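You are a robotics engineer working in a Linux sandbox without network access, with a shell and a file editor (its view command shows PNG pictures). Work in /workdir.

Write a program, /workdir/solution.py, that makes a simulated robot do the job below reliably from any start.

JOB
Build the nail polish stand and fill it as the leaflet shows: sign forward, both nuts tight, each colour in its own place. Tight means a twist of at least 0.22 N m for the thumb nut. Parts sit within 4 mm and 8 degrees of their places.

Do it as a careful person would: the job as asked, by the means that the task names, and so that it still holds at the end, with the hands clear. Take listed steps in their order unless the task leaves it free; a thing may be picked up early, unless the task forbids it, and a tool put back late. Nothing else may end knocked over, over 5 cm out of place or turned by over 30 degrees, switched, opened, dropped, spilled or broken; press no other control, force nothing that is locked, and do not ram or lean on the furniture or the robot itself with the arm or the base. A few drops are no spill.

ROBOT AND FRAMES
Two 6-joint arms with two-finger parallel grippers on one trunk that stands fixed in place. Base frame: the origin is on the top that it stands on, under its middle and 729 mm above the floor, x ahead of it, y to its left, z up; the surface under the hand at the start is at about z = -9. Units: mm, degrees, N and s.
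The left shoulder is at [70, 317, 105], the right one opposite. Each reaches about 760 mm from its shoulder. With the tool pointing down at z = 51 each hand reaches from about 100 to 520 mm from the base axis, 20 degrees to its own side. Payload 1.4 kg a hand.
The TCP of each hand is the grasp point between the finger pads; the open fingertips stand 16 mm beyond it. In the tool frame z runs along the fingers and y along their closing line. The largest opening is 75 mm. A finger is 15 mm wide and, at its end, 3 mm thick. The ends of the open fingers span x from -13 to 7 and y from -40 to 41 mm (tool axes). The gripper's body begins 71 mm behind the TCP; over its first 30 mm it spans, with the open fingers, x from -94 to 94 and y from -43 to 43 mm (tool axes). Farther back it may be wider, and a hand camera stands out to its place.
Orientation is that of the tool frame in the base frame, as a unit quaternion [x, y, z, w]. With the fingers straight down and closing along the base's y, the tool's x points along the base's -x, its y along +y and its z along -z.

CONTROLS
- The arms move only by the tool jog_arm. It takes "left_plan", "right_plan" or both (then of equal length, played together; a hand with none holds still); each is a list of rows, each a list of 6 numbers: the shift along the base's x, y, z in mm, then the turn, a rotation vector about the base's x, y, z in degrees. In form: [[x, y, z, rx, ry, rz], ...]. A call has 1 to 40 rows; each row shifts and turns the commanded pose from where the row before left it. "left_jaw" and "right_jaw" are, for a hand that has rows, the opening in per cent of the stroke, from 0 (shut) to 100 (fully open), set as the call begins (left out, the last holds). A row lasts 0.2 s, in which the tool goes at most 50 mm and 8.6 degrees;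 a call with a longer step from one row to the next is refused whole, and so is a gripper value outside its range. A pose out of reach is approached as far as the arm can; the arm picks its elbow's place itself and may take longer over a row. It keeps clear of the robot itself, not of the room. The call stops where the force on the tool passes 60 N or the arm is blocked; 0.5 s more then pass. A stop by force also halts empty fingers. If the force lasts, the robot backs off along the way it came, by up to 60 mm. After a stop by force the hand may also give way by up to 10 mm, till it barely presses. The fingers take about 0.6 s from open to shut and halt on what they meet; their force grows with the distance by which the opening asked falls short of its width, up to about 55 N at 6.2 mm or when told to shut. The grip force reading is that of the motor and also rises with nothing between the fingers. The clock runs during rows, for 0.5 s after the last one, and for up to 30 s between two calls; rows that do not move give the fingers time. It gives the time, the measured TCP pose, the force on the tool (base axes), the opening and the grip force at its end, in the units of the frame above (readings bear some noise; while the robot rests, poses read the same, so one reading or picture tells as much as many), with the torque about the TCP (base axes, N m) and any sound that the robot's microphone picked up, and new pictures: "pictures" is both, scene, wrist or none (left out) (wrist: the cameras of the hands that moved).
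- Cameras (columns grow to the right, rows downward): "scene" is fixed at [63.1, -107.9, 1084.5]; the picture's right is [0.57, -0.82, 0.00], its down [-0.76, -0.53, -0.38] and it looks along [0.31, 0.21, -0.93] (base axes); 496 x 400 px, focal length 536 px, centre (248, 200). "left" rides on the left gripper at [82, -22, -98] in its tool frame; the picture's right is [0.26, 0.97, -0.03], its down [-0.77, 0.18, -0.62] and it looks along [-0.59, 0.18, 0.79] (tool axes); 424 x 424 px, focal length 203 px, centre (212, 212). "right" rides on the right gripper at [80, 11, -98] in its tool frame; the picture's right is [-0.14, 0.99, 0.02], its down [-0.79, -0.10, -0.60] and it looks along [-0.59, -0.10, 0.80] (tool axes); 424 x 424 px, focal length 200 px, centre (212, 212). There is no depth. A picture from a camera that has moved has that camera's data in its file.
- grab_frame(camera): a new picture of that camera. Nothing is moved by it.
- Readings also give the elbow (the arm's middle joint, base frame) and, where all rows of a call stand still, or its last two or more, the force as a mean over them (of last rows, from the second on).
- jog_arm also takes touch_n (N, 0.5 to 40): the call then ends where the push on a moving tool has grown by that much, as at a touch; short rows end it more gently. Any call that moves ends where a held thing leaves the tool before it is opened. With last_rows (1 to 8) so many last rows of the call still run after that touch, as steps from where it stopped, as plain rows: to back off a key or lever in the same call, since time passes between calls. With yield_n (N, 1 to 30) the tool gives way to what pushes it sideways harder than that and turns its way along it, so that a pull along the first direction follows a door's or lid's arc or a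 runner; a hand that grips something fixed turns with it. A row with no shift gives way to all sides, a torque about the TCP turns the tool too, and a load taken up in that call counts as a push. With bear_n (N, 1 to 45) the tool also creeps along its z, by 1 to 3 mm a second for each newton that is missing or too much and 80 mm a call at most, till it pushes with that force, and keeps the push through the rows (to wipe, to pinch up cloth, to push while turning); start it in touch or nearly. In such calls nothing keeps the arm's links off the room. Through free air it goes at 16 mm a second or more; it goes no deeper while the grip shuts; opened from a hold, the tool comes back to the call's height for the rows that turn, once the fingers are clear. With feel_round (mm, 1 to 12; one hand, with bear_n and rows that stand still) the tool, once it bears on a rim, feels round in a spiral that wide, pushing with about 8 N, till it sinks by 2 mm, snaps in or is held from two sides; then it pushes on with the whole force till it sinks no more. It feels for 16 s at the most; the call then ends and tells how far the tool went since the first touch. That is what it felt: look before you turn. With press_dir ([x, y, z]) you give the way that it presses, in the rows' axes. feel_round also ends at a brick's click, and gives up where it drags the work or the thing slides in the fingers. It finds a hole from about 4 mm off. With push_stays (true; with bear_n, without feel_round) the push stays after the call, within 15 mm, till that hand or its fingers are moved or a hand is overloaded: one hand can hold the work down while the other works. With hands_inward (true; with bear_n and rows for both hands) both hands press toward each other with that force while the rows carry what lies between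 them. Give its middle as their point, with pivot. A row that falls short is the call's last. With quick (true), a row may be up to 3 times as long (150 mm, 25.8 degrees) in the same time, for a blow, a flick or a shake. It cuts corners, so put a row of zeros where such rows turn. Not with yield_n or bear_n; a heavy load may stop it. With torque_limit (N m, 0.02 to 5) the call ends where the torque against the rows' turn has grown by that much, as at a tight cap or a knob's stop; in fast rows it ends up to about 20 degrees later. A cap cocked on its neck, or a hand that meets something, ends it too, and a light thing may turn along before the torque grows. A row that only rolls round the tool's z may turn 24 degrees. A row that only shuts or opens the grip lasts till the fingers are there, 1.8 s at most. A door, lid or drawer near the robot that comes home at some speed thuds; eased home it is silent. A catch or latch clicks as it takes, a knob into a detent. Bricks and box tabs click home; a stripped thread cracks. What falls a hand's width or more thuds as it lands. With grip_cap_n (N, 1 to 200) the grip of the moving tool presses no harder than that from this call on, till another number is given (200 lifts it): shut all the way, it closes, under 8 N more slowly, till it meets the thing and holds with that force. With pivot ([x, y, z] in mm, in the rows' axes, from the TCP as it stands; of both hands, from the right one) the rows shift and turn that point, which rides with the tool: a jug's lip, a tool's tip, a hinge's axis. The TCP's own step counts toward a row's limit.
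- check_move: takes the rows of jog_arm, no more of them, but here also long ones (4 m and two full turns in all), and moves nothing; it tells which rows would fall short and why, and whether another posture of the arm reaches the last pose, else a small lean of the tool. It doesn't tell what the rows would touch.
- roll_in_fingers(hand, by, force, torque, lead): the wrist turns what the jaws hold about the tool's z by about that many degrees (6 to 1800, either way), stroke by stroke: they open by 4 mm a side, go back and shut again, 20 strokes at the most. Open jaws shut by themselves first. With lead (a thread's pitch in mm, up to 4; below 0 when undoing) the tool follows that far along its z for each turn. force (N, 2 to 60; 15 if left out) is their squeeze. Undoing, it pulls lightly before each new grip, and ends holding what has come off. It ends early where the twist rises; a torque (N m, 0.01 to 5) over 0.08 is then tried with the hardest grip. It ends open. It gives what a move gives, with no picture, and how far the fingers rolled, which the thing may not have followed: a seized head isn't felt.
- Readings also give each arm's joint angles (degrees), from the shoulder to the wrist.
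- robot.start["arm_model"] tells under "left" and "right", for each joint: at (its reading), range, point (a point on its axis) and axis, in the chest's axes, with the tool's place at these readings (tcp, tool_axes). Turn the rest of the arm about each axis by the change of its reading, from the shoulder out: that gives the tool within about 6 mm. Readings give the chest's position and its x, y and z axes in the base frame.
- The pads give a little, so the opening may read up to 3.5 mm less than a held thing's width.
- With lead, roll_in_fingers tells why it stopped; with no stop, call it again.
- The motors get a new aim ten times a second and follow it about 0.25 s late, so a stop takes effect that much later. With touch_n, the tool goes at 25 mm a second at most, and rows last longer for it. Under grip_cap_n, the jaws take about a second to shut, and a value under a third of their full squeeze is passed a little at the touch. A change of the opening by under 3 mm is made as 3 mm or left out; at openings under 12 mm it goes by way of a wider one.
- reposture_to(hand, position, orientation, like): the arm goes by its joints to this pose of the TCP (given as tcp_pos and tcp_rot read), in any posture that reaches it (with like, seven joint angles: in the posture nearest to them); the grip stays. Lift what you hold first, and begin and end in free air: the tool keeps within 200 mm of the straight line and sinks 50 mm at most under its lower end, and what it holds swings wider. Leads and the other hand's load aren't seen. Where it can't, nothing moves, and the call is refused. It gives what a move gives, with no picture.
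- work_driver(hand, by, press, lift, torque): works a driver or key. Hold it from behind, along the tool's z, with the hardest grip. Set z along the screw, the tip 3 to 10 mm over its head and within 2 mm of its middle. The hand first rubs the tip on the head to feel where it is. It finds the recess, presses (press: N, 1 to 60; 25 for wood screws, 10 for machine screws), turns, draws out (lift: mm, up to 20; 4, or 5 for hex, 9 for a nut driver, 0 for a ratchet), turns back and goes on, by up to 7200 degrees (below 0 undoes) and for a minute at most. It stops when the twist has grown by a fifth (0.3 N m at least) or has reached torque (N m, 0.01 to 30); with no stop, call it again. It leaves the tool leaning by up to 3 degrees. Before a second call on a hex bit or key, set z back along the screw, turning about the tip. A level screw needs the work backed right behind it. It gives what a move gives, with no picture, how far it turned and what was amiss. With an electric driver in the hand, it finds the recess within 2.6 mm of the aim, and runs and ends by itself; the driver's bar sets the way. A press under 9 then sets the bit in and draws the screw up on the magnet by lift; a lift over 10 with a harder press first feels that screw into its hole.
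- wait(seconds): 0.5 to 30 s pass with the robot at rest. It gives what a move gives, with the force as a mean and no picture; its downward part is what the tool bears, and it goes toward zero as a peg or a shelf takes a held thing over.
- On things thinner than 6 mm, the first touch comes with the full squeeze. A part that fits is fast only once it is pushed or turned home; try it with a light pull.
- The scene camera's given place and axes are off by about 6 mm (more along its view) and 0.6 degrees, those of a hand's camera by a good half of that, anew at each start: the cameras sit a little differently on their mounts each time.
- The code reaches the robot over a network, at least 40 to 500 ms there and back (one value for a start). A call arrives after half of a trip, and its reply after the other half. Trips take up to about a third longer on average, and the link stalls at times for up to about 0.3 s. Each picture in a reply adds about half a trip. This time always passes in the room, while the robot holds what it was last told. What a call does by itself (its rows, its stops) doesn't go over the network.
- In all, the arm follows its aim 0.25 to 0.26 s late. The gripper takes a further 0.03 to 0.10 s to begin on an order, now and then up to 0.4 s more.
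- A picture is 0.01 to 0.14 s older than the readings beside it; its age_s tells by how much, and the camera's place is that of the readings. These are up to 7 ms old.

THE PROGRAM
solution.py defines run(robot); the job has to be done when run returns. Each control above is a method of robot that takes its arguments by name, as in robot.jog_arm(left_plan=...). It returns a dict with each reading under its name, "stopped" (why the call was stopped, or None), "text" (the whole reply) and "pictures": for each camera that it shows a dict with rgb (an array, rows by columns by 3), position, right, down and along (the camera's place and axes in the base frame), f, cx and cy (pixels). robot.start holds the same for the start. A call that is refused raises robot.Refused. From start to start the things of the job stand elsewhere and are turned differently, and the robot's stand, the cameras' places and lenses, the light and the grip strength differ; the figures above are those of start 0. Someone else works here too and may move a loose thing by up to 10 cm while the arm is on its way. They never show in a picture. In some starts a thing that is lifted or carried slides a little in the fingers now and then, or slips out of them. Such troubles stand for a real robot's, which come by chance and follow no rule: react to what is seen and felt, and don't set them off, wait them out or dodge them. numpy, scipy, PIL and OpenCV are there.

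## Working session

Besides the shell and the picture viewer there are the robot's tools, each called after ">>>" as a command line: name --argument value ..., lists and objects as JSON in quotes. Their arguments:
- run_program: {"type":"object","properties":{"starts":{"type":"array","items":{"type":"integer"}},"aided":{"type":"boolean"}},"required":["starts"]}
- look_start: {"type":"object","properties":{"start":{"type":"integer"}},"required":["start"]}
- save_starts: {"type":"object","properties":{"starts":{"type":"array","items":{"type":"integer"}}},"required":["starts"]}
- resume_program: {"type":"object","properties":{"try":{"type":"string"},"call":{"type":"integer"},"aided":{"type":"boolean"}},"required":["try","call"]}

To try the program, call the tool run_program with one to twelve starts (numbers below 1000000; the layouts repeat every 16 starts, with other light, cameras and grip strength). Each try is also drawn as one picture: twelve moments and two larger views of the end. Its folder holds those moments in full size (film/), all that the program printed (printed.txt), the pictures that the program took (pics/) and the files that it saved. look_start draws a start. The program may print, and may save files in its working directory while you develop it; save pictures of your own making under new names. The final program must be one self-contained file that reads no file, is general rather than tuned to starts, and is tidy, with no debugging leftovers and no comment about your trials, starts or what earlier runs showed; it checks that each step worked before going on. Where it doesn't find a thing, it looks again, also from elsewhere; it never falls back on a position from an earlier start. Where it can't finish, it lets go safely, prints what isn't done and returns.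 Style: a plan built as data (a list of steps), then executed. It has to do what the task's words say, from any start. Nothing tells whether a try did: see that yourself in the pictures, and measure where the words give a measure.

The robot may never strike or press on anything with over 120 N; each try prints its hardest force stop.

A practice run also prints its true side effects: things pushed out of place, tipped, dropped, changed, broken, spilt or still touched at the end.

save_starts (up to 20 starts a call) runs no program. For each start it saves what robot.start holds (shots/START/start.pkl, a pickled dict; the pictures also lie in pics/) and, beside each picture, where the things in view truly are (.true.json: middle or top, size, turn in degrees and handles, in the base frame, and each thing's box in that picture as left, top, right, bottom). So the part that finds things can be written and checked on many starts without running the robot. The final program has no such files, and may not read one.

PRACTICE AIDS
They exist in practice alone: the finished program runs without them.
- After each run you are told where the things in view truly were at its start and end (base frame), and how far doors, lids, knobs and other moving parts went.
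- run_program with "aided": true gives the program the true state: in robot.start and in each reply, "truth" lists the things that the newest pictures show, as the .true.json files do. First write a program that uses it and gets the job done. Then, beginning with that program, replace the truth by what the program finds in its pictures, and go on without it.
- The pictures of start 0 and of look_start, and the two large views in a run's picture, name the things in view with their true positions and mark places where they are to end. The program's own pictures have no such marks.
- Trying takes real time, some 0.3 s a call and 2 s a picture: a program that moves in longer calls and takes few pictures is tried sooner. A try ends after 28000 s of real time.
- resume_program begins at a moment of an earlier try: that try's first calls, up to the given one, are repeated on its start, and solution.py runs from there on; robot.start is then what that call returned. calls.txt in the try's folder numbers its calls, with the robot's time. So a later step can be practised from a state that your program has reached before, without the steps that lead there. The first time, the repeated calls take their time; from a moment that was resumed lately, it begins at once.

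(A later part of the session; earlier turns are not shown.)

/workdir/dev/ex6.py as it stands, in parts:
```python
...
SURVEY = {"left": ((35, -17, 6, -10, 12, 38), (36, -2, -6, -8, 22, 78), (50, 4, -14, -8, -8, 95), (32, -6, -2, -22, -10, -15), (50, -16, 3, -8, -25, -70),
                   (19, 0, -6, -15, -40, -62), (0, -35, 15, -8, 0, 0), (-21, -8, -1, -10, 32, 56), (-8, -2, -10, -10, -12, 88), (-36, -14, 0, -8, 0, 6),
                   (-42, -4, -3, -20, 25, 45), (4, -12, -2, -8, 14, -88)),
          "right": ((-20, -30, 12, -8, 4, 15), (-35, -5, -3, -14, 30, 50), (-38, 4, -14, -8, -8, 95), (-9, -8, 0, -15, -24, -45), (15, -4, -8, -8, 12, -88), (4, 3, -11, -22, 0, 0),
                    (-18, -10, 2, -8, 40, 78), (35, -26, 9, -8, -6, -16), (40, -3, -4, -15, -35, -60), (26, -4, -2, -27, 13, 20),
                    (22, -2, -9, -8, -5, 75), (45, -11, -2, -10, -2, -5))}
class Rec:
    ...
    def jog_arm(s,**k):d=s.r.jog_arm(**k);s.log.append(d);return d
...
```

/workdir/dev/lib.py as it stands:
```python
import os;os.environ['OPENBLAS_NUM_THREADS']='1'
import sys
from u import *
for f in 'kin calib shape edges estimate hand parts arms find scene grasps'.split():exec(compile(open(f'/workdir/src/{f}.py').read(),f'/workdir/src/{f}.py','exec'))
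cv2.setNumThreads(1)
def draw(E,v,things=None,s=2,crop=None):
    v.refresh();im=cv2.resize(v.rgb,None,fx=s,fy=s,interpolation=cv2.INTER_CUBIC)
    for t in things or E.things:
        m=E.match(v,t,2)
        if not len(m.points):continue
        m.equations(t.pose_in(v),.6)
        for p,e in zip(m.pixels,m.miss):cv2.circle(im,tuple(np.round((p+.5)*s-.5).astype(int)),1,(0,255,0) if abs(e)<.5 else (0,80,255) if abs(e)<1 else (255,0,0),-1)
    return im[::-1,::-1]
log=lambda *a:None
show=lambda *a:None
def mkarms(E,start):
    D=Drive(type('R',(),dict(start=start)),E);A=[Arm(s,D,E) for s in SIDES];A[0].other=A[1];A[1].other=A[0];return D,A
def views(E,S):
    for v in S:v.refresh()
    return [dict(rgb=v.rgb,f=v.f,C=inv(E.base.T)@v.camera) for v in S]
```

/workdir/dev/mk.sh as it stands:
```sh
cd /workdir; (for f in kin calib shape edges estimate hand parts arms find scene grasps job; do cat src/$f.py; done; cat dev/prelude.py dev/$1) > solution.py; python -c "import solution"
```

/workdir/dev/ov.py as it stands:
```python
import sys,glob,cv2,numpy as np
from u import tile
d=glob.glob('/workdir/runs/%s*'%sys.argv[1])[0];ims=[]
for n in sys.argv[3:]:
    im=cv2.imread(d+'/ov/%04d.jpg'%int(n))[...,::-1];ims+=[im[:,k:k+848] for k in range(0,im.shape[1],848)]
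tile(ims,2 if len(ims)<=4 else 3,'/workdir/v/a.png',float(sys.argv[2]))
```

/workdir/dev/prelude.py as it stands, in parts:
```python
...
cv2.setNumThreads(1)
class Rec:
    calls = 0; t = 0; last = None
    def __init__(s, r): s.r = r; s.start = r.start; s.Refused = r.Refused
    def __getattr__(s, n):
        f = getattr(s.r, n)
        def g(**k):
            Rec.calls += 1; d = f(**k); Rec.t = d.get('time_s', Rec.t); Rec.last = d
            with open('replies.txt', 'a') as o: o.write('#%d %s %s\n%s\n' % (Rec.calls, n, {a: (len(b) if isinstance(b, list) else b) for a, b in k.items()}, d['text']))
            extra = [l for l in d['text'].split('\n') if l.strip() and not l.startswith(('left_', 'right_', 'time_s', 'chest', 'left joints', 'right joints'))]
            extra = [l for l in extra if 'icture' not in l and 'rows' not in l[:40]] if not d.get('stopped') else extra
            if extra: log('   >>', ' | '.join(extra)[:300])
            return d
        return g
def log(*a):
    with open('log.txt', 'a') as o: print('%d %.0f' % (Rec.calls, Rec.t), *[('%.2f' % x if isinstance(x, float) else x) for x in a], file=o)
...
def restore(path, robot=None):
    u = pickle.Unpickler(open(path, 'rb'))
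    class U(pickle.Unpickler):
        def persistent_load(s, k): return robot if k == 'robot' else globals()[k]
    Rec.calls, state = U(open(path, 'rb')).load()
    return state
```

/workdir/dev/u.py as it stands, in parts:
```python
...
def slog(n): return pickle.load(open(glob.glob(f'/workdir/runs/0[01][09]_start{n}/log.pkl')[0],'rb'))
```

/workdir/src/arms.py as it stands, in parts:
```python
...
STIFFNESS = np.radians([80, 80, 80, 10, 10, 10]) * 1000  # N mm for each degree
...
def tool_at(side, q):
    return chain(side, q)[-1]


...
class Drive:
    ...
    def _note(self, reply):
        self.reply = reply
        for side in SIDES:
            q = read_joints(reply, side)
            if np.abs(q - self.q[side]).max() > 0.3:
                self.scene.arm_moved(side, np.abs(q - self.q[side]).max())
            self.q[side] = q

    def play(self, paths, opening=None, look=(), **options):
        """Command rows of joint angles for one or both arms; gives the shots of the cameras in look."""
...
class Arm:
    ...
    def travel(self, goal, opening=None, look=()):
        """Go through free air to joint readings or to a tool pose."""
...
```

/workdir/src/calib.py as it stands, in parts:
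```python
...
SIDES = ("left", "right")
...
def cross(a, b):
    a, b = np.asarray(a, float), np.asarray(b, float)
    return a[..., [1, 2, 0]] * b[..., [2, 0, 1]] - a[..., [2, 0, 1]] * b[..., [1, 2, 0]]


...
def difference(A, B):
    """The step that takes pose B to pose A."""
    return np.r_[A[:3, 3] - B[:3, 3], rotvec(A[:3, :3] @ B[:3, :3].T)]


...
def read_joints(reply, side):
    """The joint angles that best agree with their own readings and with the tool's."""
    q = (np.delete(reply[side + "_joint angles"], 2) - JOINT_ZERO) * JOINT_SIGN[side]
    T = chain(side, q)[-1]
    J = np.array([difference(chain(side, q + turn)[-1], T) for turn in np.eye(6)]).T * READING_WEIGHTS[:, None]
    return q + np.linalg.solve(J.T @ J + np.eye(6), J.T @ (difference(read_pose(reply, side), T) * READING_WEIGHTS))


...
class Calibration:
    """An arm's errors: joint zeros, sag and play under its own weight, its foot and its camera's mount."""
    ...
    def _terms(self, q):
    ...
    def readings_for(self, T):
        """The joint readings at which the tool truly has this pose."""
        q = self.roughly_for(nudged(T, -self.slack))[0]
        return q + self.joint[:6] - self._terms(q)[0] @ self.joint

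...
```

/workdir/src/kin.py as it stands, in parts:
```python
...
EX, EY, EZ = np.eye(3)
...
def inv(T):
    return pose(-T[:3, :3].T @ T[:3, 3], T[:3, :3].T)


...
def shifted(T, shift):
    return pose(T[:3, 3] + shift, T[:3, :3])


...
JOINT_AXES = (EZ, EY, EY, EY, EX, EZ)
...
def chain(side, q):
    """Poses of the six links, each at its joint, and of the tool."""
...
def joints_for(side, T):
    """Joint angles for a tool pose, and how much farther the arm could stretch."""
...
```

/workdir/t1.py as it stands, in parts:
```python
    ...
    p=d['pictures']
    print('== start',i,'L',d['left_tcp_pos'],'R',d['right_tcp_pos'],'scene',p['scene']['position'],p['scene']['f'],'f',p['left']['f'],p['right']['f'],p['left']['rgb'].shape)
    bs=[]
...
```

```bash
cd /workdir/runs; cat $(ls -d 012*)/log.txt | sed 's/  */ /g'
```

```text
17 0 travel right [ 56.13 17.64 2.09 -36.04 -33.61 -63.71] 3
18 72 up [-0.01 -0.13 -1.2 1.32 0. 0.01]
19 74 fast [-0.05 0.52 5.87 1.02 0.15 0.33] [ 0.27 0.86 0.21 -0.03 -0.84 -0.45]
20 75 fast [-0.12 -0.16 5.63 0.8 0.18 0.52] [ 0.3 0.91 0.09 0. -0.81 -0.73]
21 76 fast [0.26 0.52 7.67 1.03 0.09 0.06] [ 0.28 0.77 0.72 -0.6 -0.72 -0.14]
22 77 fast [ 0.54 -1.54 5.17 0.55 0.31 0.15] [ 0.46 0.69 0.32 -0.43 -0.72 -0.51]
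23 78 fast [ 0.69 -1.38 5.55 0.82 0. -0.04] [ 0.41 0.91 0.03 -0.11 -0.55 -0.26]
24 80 fast [-0.23 -1.14 5.1 0.99 0.21 0.24] [ 0.41 1.1 -0.26 0.16 -0.89 -0.48]
25 81 fast [ 0.57 -2.01 5.59 0.97 -0.08 0.32] [ 0.48 1.35 -0.59 0.54 -0.69 -0.74]
26 82 med [-1.21 -1.11 0.98 0.29 0.5 0.13] [ 0.19 0.41 -0.18 -0.17 -0.64 -0.18]
27 84 med [-1.03 -1.03 1.92 0.56 0.38 0.07] [ 0.23 0.63 -0.29 -0.01 -0.69 -0.13]
28 86 med [-1.25 -0.49 3.14 0.55 0.37 0.27] [ 0.17 0.65 -0.05 -0.18 -0.71 -0.29]
29 88 med [-1.47 -0.71 3.47 0.47 0.16 0.18] [ 0.06 0.72 -0.12 -0.22 -0.45 -0.13]
30 90 med [-1.98 0.17 3.2 0.6 0.54 0.54] [ 0.11 0.68 -0.03 -0.17 -0.94 -0.48]
31 92 med [-1.56 -1.64 2.85 0.49 0.4 0.11] [ 0.21 0.78 -0.26 -0.23 -0.68 -0.16]
32 93 med [-0.92 -1.11 4.26 0.7 0.63 0.1 ] [ 0.38 0.69 0.23 -0.55 -1.01 -0.23]
33 96 slow [-0.76 -0.09 4.18 0.68 0.46 0.5 ] [ 0.28 0.7 0.13 -0.15 -0.96 -0.63]
34 99 slow [-1.36 0.01 3.35 0.64 0.63 0.33] [ 0.23 0.55 0.2 -0.37 -1. -0.33]
35 102 slow [-1.07 0.12 4.01 0.6 0.49 0.49] [ 0.21 0.61 0.22 -0.28 -0.92 -0.55]
36 105 slow [-0.83 -0.96 3.07 0.41 0.34 0.18] [ 0.21 0.57 0.03 -0.29 -0.61 -0.27]
37 108 slow [-1.35 0.91 4.25 0.53 0.54 0.68] [ 0.12 0.5 0.44 -0.41 -0.95 -0.67]
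38 110 slow [-1.29 0.67 2.28 0.36 0.47 0.61] [ 0.08 0.37 0.15 -0.13 -0.77 -0.59]
39 113 slow [-0.99 -0.94 3.65 0.52 0.54 0.63] [ 0.32 0.78 -0.09 -0.07 -0.99 -0.84]
40 116 degauss [-1.19 -0.84 -1.32 -0.27 0.31 0.18] [-0.03 0. -0.21 -0.1 -0.15 -0.15]
41 120 degauss [-0.59 0.82 -0.33 0.09 0.18 0.05] [-0.06 -0.1 0.12 -0.09 -0.19 0.08]
42 123 degauss [-0.86 -1.04 -2.26 -0.41 0.53 0.37] [ 0.09 -0.13 -0.19 -0.04 -0.33 -0.47]
43 126 degauss [-0.56 -0.99 -2.47 -0.34 0.34 0.16] [ 0.06 -0.13 -0.29 0.08 -0.15 -0.23]
44 129 degauss [-1.47 -0.04 -1.38 -0.17 0.34 0.29] [-0.09 -0.02 -0.18 -0.02 -0.24 -0.18]
45 132 degauss [-2.01 -0.85 -2.66 -0.27 0.48 0.19] [-0.07 -0.02 -0.43 -0.01 -0.28 -0.06]
46 135 degauss [-1.7 -1.19 -2.34 -0.3 0.49 0.2 ] [-0. -0. -0.38 -0.06 -0.29 -0.15]
47 140 degauss2 [-1.49 -0.01 -2.86 -0.31 0.45 0.27] [-0.09 -0.22 -0.22 0.01 -0.24 -0.15]
48 144 degauss2 [-0.64 -0.36 -1.02 -0.12 0.26 0.15] [ 0.02 -0.02 -0.13 -0. -0.19 -0.15]
49 148 degauss2 [-0.83 0.1 -1.37 0.14 0.18 0.06] [-0.02 0.08 -0.36 0.28 -0.23 0.03]
50 152 degauss2 [-1.17 -0.09 -0.98 -0.17 0.47 0.17] [-0.01 -0.14 0.11 -0.32 -0.34 -0.1 ]
51 156 degauss2 [-0.85 -1.06 -0.44 -0.25 0.25 0.24] [ 0.03 0.1 -0.17 -0.1 -0.14 -0.29]
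52 161 degauss2 [-1.91 -1.91 -2.49 -0.33 0.48 0.26] [ 0.02 0.17 -0.65 0.09 -0.29 -0.27]
53 165 degauss2 [-1.44 -1.99 -0.9 0.04 0.34 0.19] [ 0.13 0.48 -0.75 0.27 -0.39 -0.27]
89 194 0 [[ 0.16 0.21 0.26 0.31 0.36 0.41 0.46 0.51 0.56 0.61 0.66 0.71 0.76 0.81 0.76 0.71 0.66 0.61 0.56 0.51 0.46 0.41 0.36 0.31 0.26 0.21 0.16 0.11 0.06 0.01 -0.04 -0.09 -0.14 -0.19 -0.24 -0.29]
 [-0.02 -0.02 0.02 0.01 0.03 0.03 0.03 0.19 0.19 0.34 0.38 0.38 0.4 0.44 0.43 0.43 0.43 0.27 0.33 0.33 0.28 0.28 0.22 0.2 0.14 0.24 0.2 0.11 0.11 0.11 0.1 0.1 0.1 -0.01 -0.02 -0.02]]
125 222 3 [[ 0.11 0.23 0.35 0.47 0.59 0.71 0.83 0.95 1.07 1.19 1.31 1.43 1.55 1.67 1.55 1.43 1.31 1.19 1.07 0.95 0.83 0.71 0.59 0.47 0.35 0.23 0.11 -0.01 -0.13 -0.25 -0.37 -0.49 -0.61 -0.73 -0.85 -0.97]
 [-0.33 -0.13 -0.13 -0.13 0.53 0.54 0.47 0.48 0.58 0.58 0.58 0.58 1.47 1.48 1.47 1.36 1.36 1.36 1.36 1.36 1.06 1.05 1.06 0.13 0.14 0.14 0.17 0.18 0.16 0.16 0.16 -0.83 -0.83 -0.83 -0.84 -0.83]]
161 251 4 [[ 0.22 0.34 0.46 0.58 0.7 0.82 0.94 1.06 1.18 1.3 1.42 1.54 1.66 1.78 1.66 1.54 1.42 1.3 1.18 1.06 0.94 0.82 0.7 0.58 0.46 0.34 0.22 0.1 -0.02 -0.14 -0.26 -0.38 -0.5 -0.62 -0.74 -0.86]
 [ 0.51 0.54 0.53 0.51 0.51 0.67 0.67 0.67 0.67 0.72 0.72 1.17 1.18 1.17 1.17 1.17 1.18 1.18 1.17 1.19 1.09 1.08 1.08 1.09 0.91 0.91 0.91 0.93 0.93 0.9 0.51 0.51 0.51 0.51 0.29 0.12]]
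```

```bash
cd /workdir/dev && cat >> lib.py <<'E'
import ast
def replies(run):
    out={}
    for blk in open(glob.glob(f'/workdir/runs/{run}*/replies.txt')[0]).read()[1:].split('\n#'):
        d={}
        for l in blk.split('\n')[1:]:
            if ': ' in l:
                k,v=l.split(': ',1)
                try:d[k]=ast.literal_eval(v)
                except Exception:pass
        out[int(blk.split()[0])]=d
    return out
E
cat > q1.py <<'E'
from lib import *
R=replies('012');s='right';q0=read_joints(R[89],s)
for k in list(range(89,126)):
    d=R[k];q=read_joints(d,s);F=chain(s,q);p=F[-1][:3,3]
    tau=[(F[j][:3,:3]@JOINT_AXES[j])@(cross(p-F[j][:3,3],d[s+'_force'])+1000*np.array(d[s+'_torque'])) for j in range(6)]
    print(k,d['time_s'],q-q0,np.array(tau)/STIFFNESS)
E
python q1.py | sed 's/  */ /g'
```

```text
89 193.5 [0. 0. 0. 0. 0. 0.] [-0.26 0.07 0.1 0.35 -0.64 0.08]
90 194.3 [-0.07 -0. 0. -0. 0.01 0.02] [-0.05 0.26 0.3 0.87 0.23 0.07]
91 195.1 [-0.18 0.01 0.01 0.2 0.01 -0. ] [0.05 0.57 0.56 1.53 0.96 0.07]
92 195.9 [-0.18 0.01 0.01 0.2 0.01 -0. ] [ 0.02 0.04 0.11 0.53 0.05 -0. ]
93 196.7 [-0.18 0.01 0.01 0.2 0.01 -0. ] [0.07 0.09 0.32 1.75 0.38 0.29]
94 197.4 [-0.09 0.04 -0.1 0.86 0.01 -0.15] [-0.26 0.2 0.41 1.88 -0.38 0.46]
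95 198.2 [-0.1 0.08 -0.09 0.86 -0. -0.19] [-0.18 0.22 0.52 2.71 -0.32 0.47]
96 199.0 [-0.17 0.07 -0.06 0.8 0. -0.16] [0.07 0.19 0.38 1.98 0.46 0.46]
97 199.8 [-0.16 0.06 -0.07 0.81 0.01 -0.16] [-0.3 -0.06 0.1 0.98 -0.89 0.17]
98 200.6 [-0.19 0.02 -0.09 0.91 -0.01 0.02] [ 0.22 -0.01 0.16 1.1 0.76 -0.01]
99 201.4 [-0.19 0.02 -0.09 0.91 -0.01 0.02] [ 0.21 0. -0.14 -0.99 0.91 -0.28]
100 202.2 [-0.18 0.02 -0.09 0.91 -0.01 0.02] [-0.25 -0.04 0.02 0.26 -0.89 0.01]
101 203.0 [-0.18 0.02 -0.09 0.91 -0.01 0.02] [ 0.04 -0.01 0.11 0.74 0.27 -0.02]
102 203.8 [-0.17 0.12 -0.19 1.8 -0.02 -0.16] [-0.05 0.27 0.69 3.67 0.18 0.68]
103 204.6 [-0.17 0.12 -0.19 1.8 -0.02 -0.16] [-0.17 0.26 0.51 2.26 -0.41 0.52]
104 205.3 [-0.19 0.12 -0.19 1.79 -0.02 -0.09] [-0.15 0.07 0.25 1.39 -0.19 0.2 ]
105 206.1 [-0.19 0.12 -0.2 1.68 -0.01 -0.08] [-0.48 0.42 0.59 2.35 -1.07 0.44]
106 206.9 [-0.18 0.11 -0.21 1.69 -0. -0.08] [-0.06 0.01 0.06 0.41 -0.16 0.11]
107 207.7 [-0.17 0.12 -0.2 1.69 0. -0.09] [0.01 0.07 0.27 1.69 0.13 0.17]
108 208.5 [-0.15 0.17 -0.28 1.69 0.01 -0.09] [0.16 0.16 0.56 3.41 1.02 0.52]
109 209.3 [-0.15 0.17 -0.28 1.69 0.01 -0.09] [-0.26 0.31 0.67 3.28 -0.33 0.45]
110 210.1 [-0.1 0.12 -0.28 1.39 -0.02 -0.11] [-0.08 -0.15 -0.32 -1.53 -0.22 0. ]
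111 210.9 [-0.18 0.14 -0.28 1.38 0.03 -0.02] [0.27 0.16 0.41 2.19 1.12 0.15]
112 211.7 [-0.18 0.22 -0.38 1.39 0.03 -0.02] [-0.05 0.31 0.76 4.04 0.45 0.57]
113 212.4 [-0.14 0.14 -0.3 0.46 0.02 -0.1 ] [ 0.13 -0.21 -0.63 -3.37 0.09 -0.41]
114 213.2 [-0.17 0.2 -0.33 0.46 -0. -0.02] [ 0.11 -0.02 -0.32 -2.15 0.12 -0.41]
115 214.0 [-0.17 0.2 -0.33 0.46 -0. -0.02] [0.05 0.27 0.26 0.74 0.41 0.2 ]
116 214.8 [-0.17 0.23 -0.38 0.5 -0.01 0.02] [ 0.26 0.18 0.08 -0.28 1.03 -0.31]
117 215.6 [-0.15 0.24 -0.38 0.51 -0.01 -0.16] [0.08 0.22 0.43 2.25 0.42 0.42]
118 216.4 [-0.16 0.24 -0.4 0.49 -0.01 -0.09] [-0.17 0.39 0.79 4.07 0.33 0.91]
119 217.2 [-0.16 0.24 -0.4 0.49 -0.01 -0.09] [-0.1 0.39 0.69 3.16 -0. 0.65]
120 218.0 [-0.16 0.24 -0.4 0.49 -0.01 -0.09] [0.19 0.4 0.73 3.5 1.18 0.73]
121 218.8 [-0.16 0.2 -0.3 -0.5 0.02 -0.01] [0.47 0.1 0.19 1.16 1.66 0.04]
122 219.6 [-0.17 0.2 -0.31 -0.5 0.02 -0.01] [ 0.18 -0.11 -0.02 0.35 0.56 -0.06]
123 220.3 [-0.17 0.2 -0.31 -0.5 0.02 -0.01] [ 0.17 -0.02 0.19 1.52 0.54 0.18]
124 221.2 [-0.17 0.21 -0.31 -0.51 0.02 -0.01] [-0.17 0.23 0.57 3.25 -0.39 0.6 ]
125 222.0 [-0.17 0.21 -0.3 -0.51 0.02 -0.01] [-0.1 0.24 0.47 2.23 0.2 0.05]
```

```bash
cd /workdir && cat > dev/e2.py <<'E'
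def run(robot):
    w,thing,hop=restore('/workdir/runs/011_start101/ck/17.pkl',Rec(robot));a=hop.arm;D=w.drive;s=a.side
    T=shifted(hop.goal,EZ*38)@inv(thing.T);a.travel(T);q0=a.calibration.readings_for(T);T0=tool_at(s,q0)
    v=np.array([-.9,-2,-2,2,1.8,1.8])
    def go(tag,q,prof=[1,1,1,.6,.3,.1,0,0]):
        D.play({s:[q+v*x for x in prof]});log(tag,difference(tool_at(s,a.q),tool_at(s,q)),q-a.q)
    for k in range(6):go('same',q0)
    for k in range(14):go('j4 %.2f'%(k*.15),q0+np.eye(6)[3]*k*.15)
    for k in range(10):go('x %.2f'%(k*.3),joints_for(s,shifted(T0,EX*k*.3))[0])
    for k in range(6):
        D.play({s:[D.command[s]]*3});log('still',D.command[s]-a.q)
E
sh dev/mk.sh e2.py
```

```text
(no output)
```

>>> resume_program --try "011_start101" --call 17

```text
start 101: the program ran to its end; ended at 146 s after 37 calls; force stops 0; side effects: ps side0 is still touched; picture: runs/013_start101/film.png
truly, at the start (base frame, mm): stepped side middle [440.0, 62.0, 87.0], turned -12.0 degrees; stepped side middle [520.0, 51.0, 87.0], turned -12.0 degrees; polish shelf middle [229.0, -306.0, 21.0], turned 83.0 degrees; polish shelf middle [304.0, -344.0, 21.0], turned 70.0 degrees; polish shelf middle [375.0, -345.0, 21.0], turned 72.0 degrees; header sign middle [453.0, -346.0, 36.0], turned 70.0 degrees; display polish bottle middle [528.0, 168.0, 40.0], turned -57.0 degrees; display polish bottle middle [309.0, 432.0, 40.0], turned -167.0 degrees; display polish bottle middle [349.0, 300.0, 40.0], turned 128.0 degrees; display polish bottle middle [512.0, 208.0, 40.0], turned 175.0 degrees; display polish bottle middle [469.0, 182.0, 40.0], turned -152.0 degrees; display polish bottle middle [289.0, 321.0, 40.0], turned 119.0 degrees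; display polish bottle middle [453.0, 396.0, 40.0], turned 30.0 degrees; display polish bottle middle [444.0, 282.0, 40.0], turned -119.0 degrees; display polish bottle middle [527.0, 295.0, 40.0], turned 13.0 degrees; display polish bottle middle [417.0, 324.0, 40.0], turned -42.0 degrees
truly, at the end (base frame, mm): stepped side middle [309.0, 6.0, 147.0], turned -102.0 degrees; stepped side middle [520.0, 51.0, 87.0], turned -12.0 degrees; polish shelf middle [229.0, -306.0, 21.0], turned 83.0 degrees; polish shelf middle [304.0, -344.0, 21.0], turned 70.0 degrees; polish shelf middle [375.0, -345.0, 21.0], turned 72.0 degrees; header sign middle [453.0, -346.0, 36.0], turned 70.0 degrees; display polish bottle middle [528.0, 168.0, 40.0], turned -57.0 degrees; display polish bottle middle [309.0, 432.0, 40.0], turned -167.0 degrees; display polish bottle middle [349.0, 300.0, 40.0], turned 128.0 degrees; display polish bottle middle [512.0, 208.0, 40.0], turned 175.0 degrees; display polish bottle middle [469.0, 182.0, 40.0], turned -152.0 degrees; display polish bottle middle [289.0, 321.0, 40.0], turned 119.0 degrees; display polish bottle middle [453.0, 396.0, 40.0], turned 30.0 degrees; display polish bottle middle [444.0, 282.0, 40.0], turned -119.0 degrees; display polish bottle middle [527.0, 295.0, 40.0], turned 13.0 degrees; display polish bottle middle [417.0, 324.0, 40.0], turned -42.0 degrees
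```

```bash
cd /workdir/runs; cat $(ls -d 013*)/log.txt | sed 's/  */ /g'
```

```text
17 0 travel right [ 56.13 17.56 1.3 -35.16 -33.6 -63.71] 3
19 75 same [-0.41 -1.01 3.3 0.6 0.45 0.11] [ 0.35 0.59 0.08 -0.27 -0.81 -0.28]
20 77 same [0. 0.27 3.22 0.56 0.31 0.32] [ 0.25 0.42 0.24 -0.12 -0.71 -0.45]
21 79 same [-0.22 0.47 4.18 0.63 0.45 0.43] [ 0.27 0.45 0.45 -0.32 -0.89 -0.56]
22 81 same [-1.15 -0.99 4.6 0.59 0.49 0.67] [ 0.3 0.89 -0.03 -0.17 -0.98 -0.86]
23 84 same [-0.24 -1.03 4.21 0.59 0.25 0.21] [ 0.3 0.72 0.06 -0.21 -0.66 -0.41]
24 86 same [-0.6 -0.15 3.32 0.7 0.58 0.26] [ 0.33 0.52 0.21 -0.26 -1.01 -0.39]
25 88 j4 0.00 [-1.62 -1.71 4.59 0.67 0.5 0.36] [ 0.31 1. -0.16 -0.3 -0.95 -0.5 ]
26 90 j4 0.15 [-0.85 -0.4 4.48 0.63 0.53 0.51] [ 0.3 0.68 0.24 -0.34 -0.99 -0.66]
27 92 j4 0.30 [-1.04 -0.53 3.33 0.68 0.52 0.44] [ 0.29 0.73 -0.08 -0.06 -0.99 -0.57]
28 94 j4 0.45 [-1.28 -0.78 3.03 0.69 0.51 0.44] [ 0.28 0.81 -0.26 0.05 -0.98 -0.56]
29 97 j4 0.60 [-0.7 -0.83 2.21 0.39 0.55 0.23] [ 0.29 0.42 0.09 -0.28 -0.79 -0.38]
30 99 j4 0.75 [-0.73 -0.75 3.87 0.58 0.43 0.22] [ 0.28 0.62 0.17 -0.36 -0.79 -0.36]
31 101 j4 0.90 [-1.46 -0.48 2.87 0.56 0.42 0.44] [ 0.17 0.71 -0.18 -0.03 -0.8 -0.49]
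32 103 j4 1.05 [-0.71 0.02 4.15 0.54 0.43 0.36] [ 0.22 0.5 0.38 -0.43 -0.79 -0.45]
33 106 j4 1.20 [-0.67 -0.01 2.85 0.68 0.54 0.33] [ 0.3 0.53 0.08 -0.09 -0.97 -0.46]
34 108 j4 1.35 [-0.68 -0.49 4.17 0.56 0.42 0.33] [ 0.26 0.61 0.25 -0.36 -0.8 -0.48]
35 110 j4 1.50 [-0.87 0.39 3.97 0.68 0.36 0.42] [ 0.17 0.61 0.18 -0.16 -0.81 -0.48]
36 112 j4 1.65 [-1.43 0.14 2.59 0.52 0.43 0.14] [ 0.09 0.42 0.16 -0.35 -0.68 -0.07]
37 114 j4 1.80 [-1.05 0.99 3.91 0.47 0.66 0.63] [ 0.17 0.29 0.66 -0.57 -0.98 -0.67]
38 116 j4 1.95 [-1.04 1.22 5.25 0.78 0.52 0.47] [ 0.16 0.51 0.65 -0.54 -1. -0.47]
39 119 x 0.00 [-0.8 -0.41 3.04 0.56 0.57 0.52] [ 0.31 0.59 0.04 -0.11 -0.98 -0.68]
40 121 x 0.30 [-0.74 0.78 4.24 0.51 0.49 0.49] [ 0.17 0.35 0.61 -0.53 -0.85 -0.53]
41 123 x 0.60 [-0.67 0.48 3.49 0.49 0.33 0.36] [ 0.13 0.41 0.33 -0.3 -0.67 -0.38]
42 125 x 0.90 [-0.51 0.82 2.47 0.45 0.45 0.39] [ 0.16 0.23 0.37 -0.24 -0.76 -0.42]
43 128 x 1.20 [-1.1 1.44 4.29 0.57 0.65 0.69] [ 0.15 0.31 0.71 -0.55 -1.07 -0.67]
44 130 x 1.50 [-1.01 -0.2 5.08 0.69 0.58 0.38] [ 0.29 0.64 0.45 -0.59 -1.03 -0.47]
45 132 x 1.80 [-0.39 0.9 3.95 0.6 0.29 0.36] [ 0.15 0.39 0.44 -0.29 -0.7 -0.38]
46 134 x 2.10 [-1.76 0.34 2.14 0.38 0.45 0.21] [ 0.01 0.32 0.19 -0.42 -0.62 -0.06]
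47 136 x 2.40 [-2.09 1.52 4.76 0.56 0.66 0.61] [ 0.02 0.36 0.77 -0.81 -1.01 -0.42]
48 138 x 2.70 [-2.04 1.54 6.49 0.76 0.58 0.66] [ 0.04 0.59 0.83 -0.84 -1.07 -0.49]
49 140 still [ 0.04 0.59 0.83 -0.84 -1.07 -0.49]
50 141 still [ 0.04 0.59 0.83 -0.84 -1.07 -0.49]
51 142 still [ 0.04 0.59 0.83 -0.84 -1.07 -0.49]
52 143 still [ 0.04 0.59 0.83 -0.84 -1.07 -0.49]
53 144 still [ 0.04 0.59 0.83 -0.84 -1.07 -0.49]
54 146 still [ 0.04 0.59 0.83 -0.84 -1.07 -0.49]
```

```bash
cd /workdir && cat > dev/e2.py <<'E'
def run(robot):
    w,thing,hop=restore('/workdir/runs/011_start101/ck/17.pkl',Rec(robot));a=hop.arm;D=w.drive;s=a.side
    T=shifted(hop.goal,EZ*48)@inv(thing.T);a.travel(T)
    for tag,k,step,n,rows in(('z',2,-.4,30,1),('x',0,.4,30,1),('rz',5,.12,26,1),('x4',0,-.1,24,4),('tiny',2,.01,12,1),('rx',3,.12,24,1)):
        T0=tool_at(s,a.q);o=[]
        for i in range(n):
            row=[0.]*6;row[k]=step;D._note(w.drive.robot.jog_arm(right_plan=[row]*rows));o.append(difference(tool_at(s,a.q),T0))
        o=np.array(o).T*np.array([10,10,10,100,100,100])[:,None]
        log(tag,'\n'+'\n'.join(' '.join('%d'%round(x) for x in r) for r in o))
E
sh dev/mk.sh e2.py
```

```text
(no output)
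```

>>> resume_program --try "011_start101" --call 17

```text
start 101: the program ran to its end; ended at 202 s after 147 calls; force stops 0; side effects: ps side0 is still touched; picture: runs/014_start101/film.png
truly, at the start (base frame, mm): stepped side middle [440.0, 62.0, 87.0], turned -12.0 degrees; stepped side middle [520.0, 51.0, 87.0], turned -12.0 degrees; polish shelf middle [229.0, -306.0, 21.0], turned 83.0 degrees; polish shelf middle [304.0, -344.0, 21.0], turned 70.0 degrees; polish shelf middle [375.0, -345.0, 21.0], turned 72.0 degrees; header sign middle [453.0, -346.0, 36.0], turned 70.0 degrees; display polish bottle middle [528.0, 168.0, 40.0], turned -57.0 degrees; display polish bottle middle [309.0, 432.0, 40.0], turned -167.0 degrees; display polish bottle middle [349.0, 300.0, 40.0], turned 128.0 degrees; display polish bottle middle [512.0, 208.0, 40.0], turned 175.0 degrees; display polish bottle middle [469.0, 182.0, 40.0], turned -152.0 degrees; display polish bottle middle [289.0, 321.0, 40.0], turned 119.0 degrees; display polish bottle middle [453.0, 396.0, 40.0], turned 30.0 degrees; display polish bottle middle [444.0, 282.0, 40.0], turned -119.0 degrees; display polish bottle middle [527.0, 295.0, 40.0], turned 13.0 degrees; display polish bottle middle [417.0, 324.0, 40.0], turned -42.0 degrees
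truly, at the end (base frame, mm): stepped side middle [307.0, 1.0, 136.0], turned -99.0 degrees; stepped side middle [520.0, 51.0, 87.0], turned -12.0 degrees; polish shelf middle [229.0, -306.0, 21.0], turned 83.0 degrees; polish shelf middle [304.0, -344.0, 21.0], turned 70.0 degrees; polish shelf middle [375.0, -345.0, 21.0], turned 72.0 degrees; header sign middle [453.0, -346.0, 36.0], turned 70.0 degrees; display polish bottle middle [528.0, 168.0, 40.0], turned -57.0 degrees; display polish bottle middle [309.0, 432.0, 40.0], turned -167.0 degrees; display polish bottle middle [349.0, 300.0, 40.0], turned 128.0 degrees; display polish bottle middle [512.0, 208.0, 40.0], turned 175.0 degrees; display polish bottle middle [469.0, 182.0, 40.0], turned -152.0 degrees; display polish bottle middle [289.0, 321.0, 40.0], turned 119.0 degrees; display polish bottle middle [453.0, 396.0, 40.0], turned 30.0 degrees; display polish bottle middle [444.0, 282.0, 40.0], turned -119.0 degrees; display polish bottle middle [527.0, 295.0, 40.0], turned 13.0 degrees; display polish bottle middle [417.0, 324.0, 40.0], turned -42.0 degrees
```

```bash
cd /workdir/runs; cat $(ls -d 014*)/log.txt | sed 's/  */ /g'
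```

```text
17 0 travel right [ 56.11 17.39 -0.76 -32.95 -33.6 -63.69] 3
48 96 z 
-1 -1 -8 -8 -5 -6 -9 -7 -8 -7 -6 -6 -6 -6 -6 -10 -10 -10 -10 -8 -9 -10 -11 -11 -11 -11 -12 -12 -12 -10
-1 -1 7 7 6 6 8 8 8 7 12 11 6 6 3 6 8 8 8 12 7 9 8 8 8 8 10 9 9 12
-1 -1 -2 -2 -1 -2 -3 -5 -3 -6 -8 -5 -17 -17 -28 -29 -29 -29 -29 -36 -45 -45 -58 -58 -58 -68 -70 -68 -68 -70
4 4 15 15 14 18 16 11 13 15 23 23 16 16 14 15 17 17 17 21 20 21 21 21 21 23 22 24 24 33
5 5 4 4 4 3 0 1 0 -2 -4 -5 -4 -3 -2 -2 -3 -3 -3 -4 -4 -4 -4 -4 -4 -5 -4 -5 -5 -14
-8 -8 -9 -9 -9 -14 -17 -12 -12 -13 -17 -11 -14 -14 -22 -16 -15 -15 -15 -14 -17 -15 -15 -15 -15 -14 -12 -12 -12 -12
78 120 x 
0 4 1 4 10 10 13 13 13 18 18 20 20 20 20 20 20 38 38 44 44 44 53 56 55 55 66 69 69 74
0 -5 0 -3 -7 -7 -7 -7 -7 -11 -11 -12 -12 -12 -12 -12 -12 -20 -20 -16 -15 -15 -23 -23 -24 -24 -27 -30 -30 -33
0 -4 -6 -7 -8 -8 -8 -8 -8 -8 -8 -7 -7 -7 -7 -7 -7 -5 -5 -7 -6 -6 -12 -13 -12 -12 -25 -25 -25 -25
0 -1 -2 -3 -4 -4 1 1 1 -4 -4 -7 -12 -12 -12 -12 -12 -10 -10 -9 -1 -1 -13 -23 -21 -21 -31 -38 -38 -39
0 0 1 2 1 2 -2 -2 -2 -2 -2 -2 -1 -1 -1 -1 -1 -9 -9 -18 -21 -21 -11 -10 -11 -11 -6 -6 -6 -5
0 -6 -1 -6 -17 -16 -21 -21 -21 -19 -19 -16 -8 -8 -8 -8 -8 -12 -12 -5 -3 -3 -16 -9 -8 -8 -18 -16 -16 -14
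104 140 rz 
-1 -1 20 20 19 19 28 28 29 29 42 42 42 45 45 45 45 50 50 50 50 50 50 50 50 46
0 0 8 8 9 9 22 22 21 21 38 38 38 38 38 38 38 31 31 31 34 34 34 34 29 26
0 0 23 23 23 23 25 25 25 25 30 29 29 29 28 28 28 17 18 18 9 9 9 9 -18 -17
0 0 -11 -11 -10 -10 -3 -3 -4 -4 25 24 24 7 7 7 7 -19 -19 -19 -17 -17 -17 -17 -28 -28
0 0 -19 -19 -18 -18 -37 -37 -37 -37 -60 -60 -60 -66 -66 -66 -66 -64 -65 -65 -46 -46 -46 -46 -46 -46
1 1 50 50 51 51 96 96 95 95 133 133 133 170 170 170 170 209 209 209 253 253 253 253 272 275
128 174 x4 
1 0 0 -5 -8 -8 -8 -8 -18 -19 -21 -23 -24 -24 -27 -32 -37 -37 -40 -45 -45 -45 -51 -51
1 1 1 6 6 6 6 6 -1 -2 0 3 -1 -7 -4 -2 1 1 6 11 10 10 15 15
-2 -2 -2 -2 0 0 0 0 0 -1 0 0 1 5 3 4 5 5 7 7 9 9 8 8
-2 -2 -2 -3 -1 -1 -1 -1 -7 -8 -7 -4 -6 -4 -3 5 6 6 15 19 21 21 24 24
1 1 1 1 1 1 1 1 3 4 5 2 2 2 2 -1 -1 -1 -4 -5 -7 -7 -6 -6
0 1 1 11 14 14 14 14 21 21 27 22 26 23 21 21 27 27 28 29 29 29 32 32
140 183 tiny 
0 0 0 0 0 0 0 0 0 0 0 0
0 0 0 0 0 0 0 0 0 0 0 0
0 0 0 0 0 0 0 0 0 0 0 0
0 0 0 0 0 0 0 0 0 0 0 0
0 0 0 0 0 0 0 0 0 0 0 0
0 0 0 0 0 0 0 0 0 0 0 0
164 202 rx 
-14 -14 -17 -17 -17 -19 -20 -20 -26 -29 -29 -29 -27 -37 -35 -37 -38 -38 -39 -28 -33 -33 -36 -37
-7 -7 -16 -16 -16 -20 -18 -18 -24 -22 -22 -22 -23 -27 -30 -29 -28 -28 -26 -24 -20 -20 -20 -20
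-9 -10 -15 -14 -14 -14 -6 -7 -6 -8 -8 -8 -2 -8 -6 -9 -9 -9 -9 -10 -10 -10 -5 -5
-8 -8 -19 -18 -18 -5 4 3 30 40 40 40 48 90 89 114 116 116 116 138 141 141 208 208
11 12 16 16 16 32 26 26 9 19 18 18 13 38 38 20 20 20 22 26 28 28 5 6
1 1 -3 -3 -3 -4 -2 -2 -1 -3 -3 -3 -2 -1 0 3 -1 -1 1 -4 3 3 1 2
```

```bash
cd /workdir
cd dev && cat > q2.py <<'E'
from lib import *
src=open('ex6.py').read();exec(src[:src.index('class Rec')])
C={j:[] for j in range(6)};RS={j:[] for j in range(6)}
for n in range(96,112):
    L=slog(n)
    for s in SIDES:
        c=Calibration(s,L[0]);Q=np.array([read_joints(d,s) for d in L[1:]]);cmd=np.array(SURVEY[s],float)
        lag=cmd-Q[1:];turn=np.diff(Q,axis=0);tau=np.array([c._terms(q)[0][:,6:10].sum(1) for q in Q[1:]])
        for j in range(6):
            ok=abs(turn[:,j])>1;w=np.sign(turn[ok,j]);A=np.c_[np.ones(ok.sum()),w,tau[ok,j]]
            x=np.linalg.solve(A.T@A+np.diag([.3,0,.01]),A.T@lag[ok,j]);C[j].append(x);RS[j].append(np.sqrt(((lag[ok,j]-A@x)**2).sum()/max(ok.sum()-3,1)))
        if n==101 and s=='right':print(np.c_[lag,tau[:,1:5],np.sign(turn[:,1:4])])
for j in range(6):print(j,np.mean(C[j],0),np.std(C[j],0),np.median(RS[j]).round(2))
E
python q2.py; python - <<'E'
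from lib import *
R=replies('011')
for k in range(110,116):print(k,R[k]['right_tcp_pos'],R[k]['right_width'],R[k]['right_force'])
E
```

```text
[[-0.68 -0.21  0.3   0.71  0.71  0.81  0.92  5.    0.98 -0.03 -1.    1.    1.  ]
 [-0.42  0.51 -0.51 -0.42  0.8   0.58  4.48  5.27  0.82 -0.3   1.   -1.   -1.  ]
 [-0.03  0.2  -0.39  0.22 -0.6   0.09  5.68  5.14  0.76  0.08  1.   -1.    1.  ]
 [ 0.43 -0.48  0.37 -0.22 -0.68 -0.5   4.23  5.31  0.86  0.24 -1.    1.   -1.  ]
 [ 0.22  0.3  -0.61  0.42  0.5  -0.42  4.5   5.11  0.81 -0.12  1.   -1.    1.  ]
 [-0.23  0.3  -0.42 -0.7  -0.52  0.06  5.87  5.49  1.04 -0.01  1.   -1.   -1.  ]
 [-0.29 -0.22  0.2   0.41  0.59  0.51  3.72  5.12  0.67 -0.41 -1.    1.    1.  ]
 [ 0.2  -0.22  0.6   0.2  -0.5  -0.68  1.43  5.    0.95  0.06 -1.    1.    1.  ]
 [ 0.39  0.99 -0.91 -0.31 -0.78 -0.71  4.72  5.29  0.81  0.35  1.   -1.   -1.  ]
 [-0.09 -0.67  0.7  -0.8   0.3   0.4   5.13  5.61  1.1  -0.12  1.    1.   -1.  ]
 [-0.13  0.36 -0.73  0.51 -0.39  0.1   4.8   5.14  0.79  0.05  1.   -1.    1.  ]
 [ 0.81 -0.39  0.28 -0.4  -0.09 -0.9   3.62  5.13  0.87  0.02 -1.    1.   -1.  ]]
0 [0.   0.28 0.  ] [0.07 0.07 0.  ] 0.2
1 [ 0.25  0.46 -0.06] [0.16 0.08 0.04] 0.2
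2 [ 0.    0.5  -0.02] [0.07 0.07 0.02] 0.24
3 [ 0.09  0.38 -0.12] [0.16 0.08 0.22] 0.23
4 [-0.01  0.43 -0.43] [0.07 0.09 0.31] 0.17
5 [-0.04  0.46  0.  ] [0.09 0.06 0.  ] 0.22
110 [325.7, 127.9, 75.2] 5.0 [0.4, -0.8, -0.6]
111 [325.6, 127.8, 75.3] 5.0 [-0.5, -1.5, -1.1]
112 [326.5, 130.4, 74.0] 5.0 [-0.5, -0.2, 0.7]
113 [326.3, 130.3, 73.3] 11.2 [-0.2, 0.6, 1.1]
114 [325.8, 129.5, 71.2] 32.0 [0.1, -0.3, 0.3]
115 [286.8, 102.3, 107.8] 32.0 [1.1, 0.9, 0.4]
```

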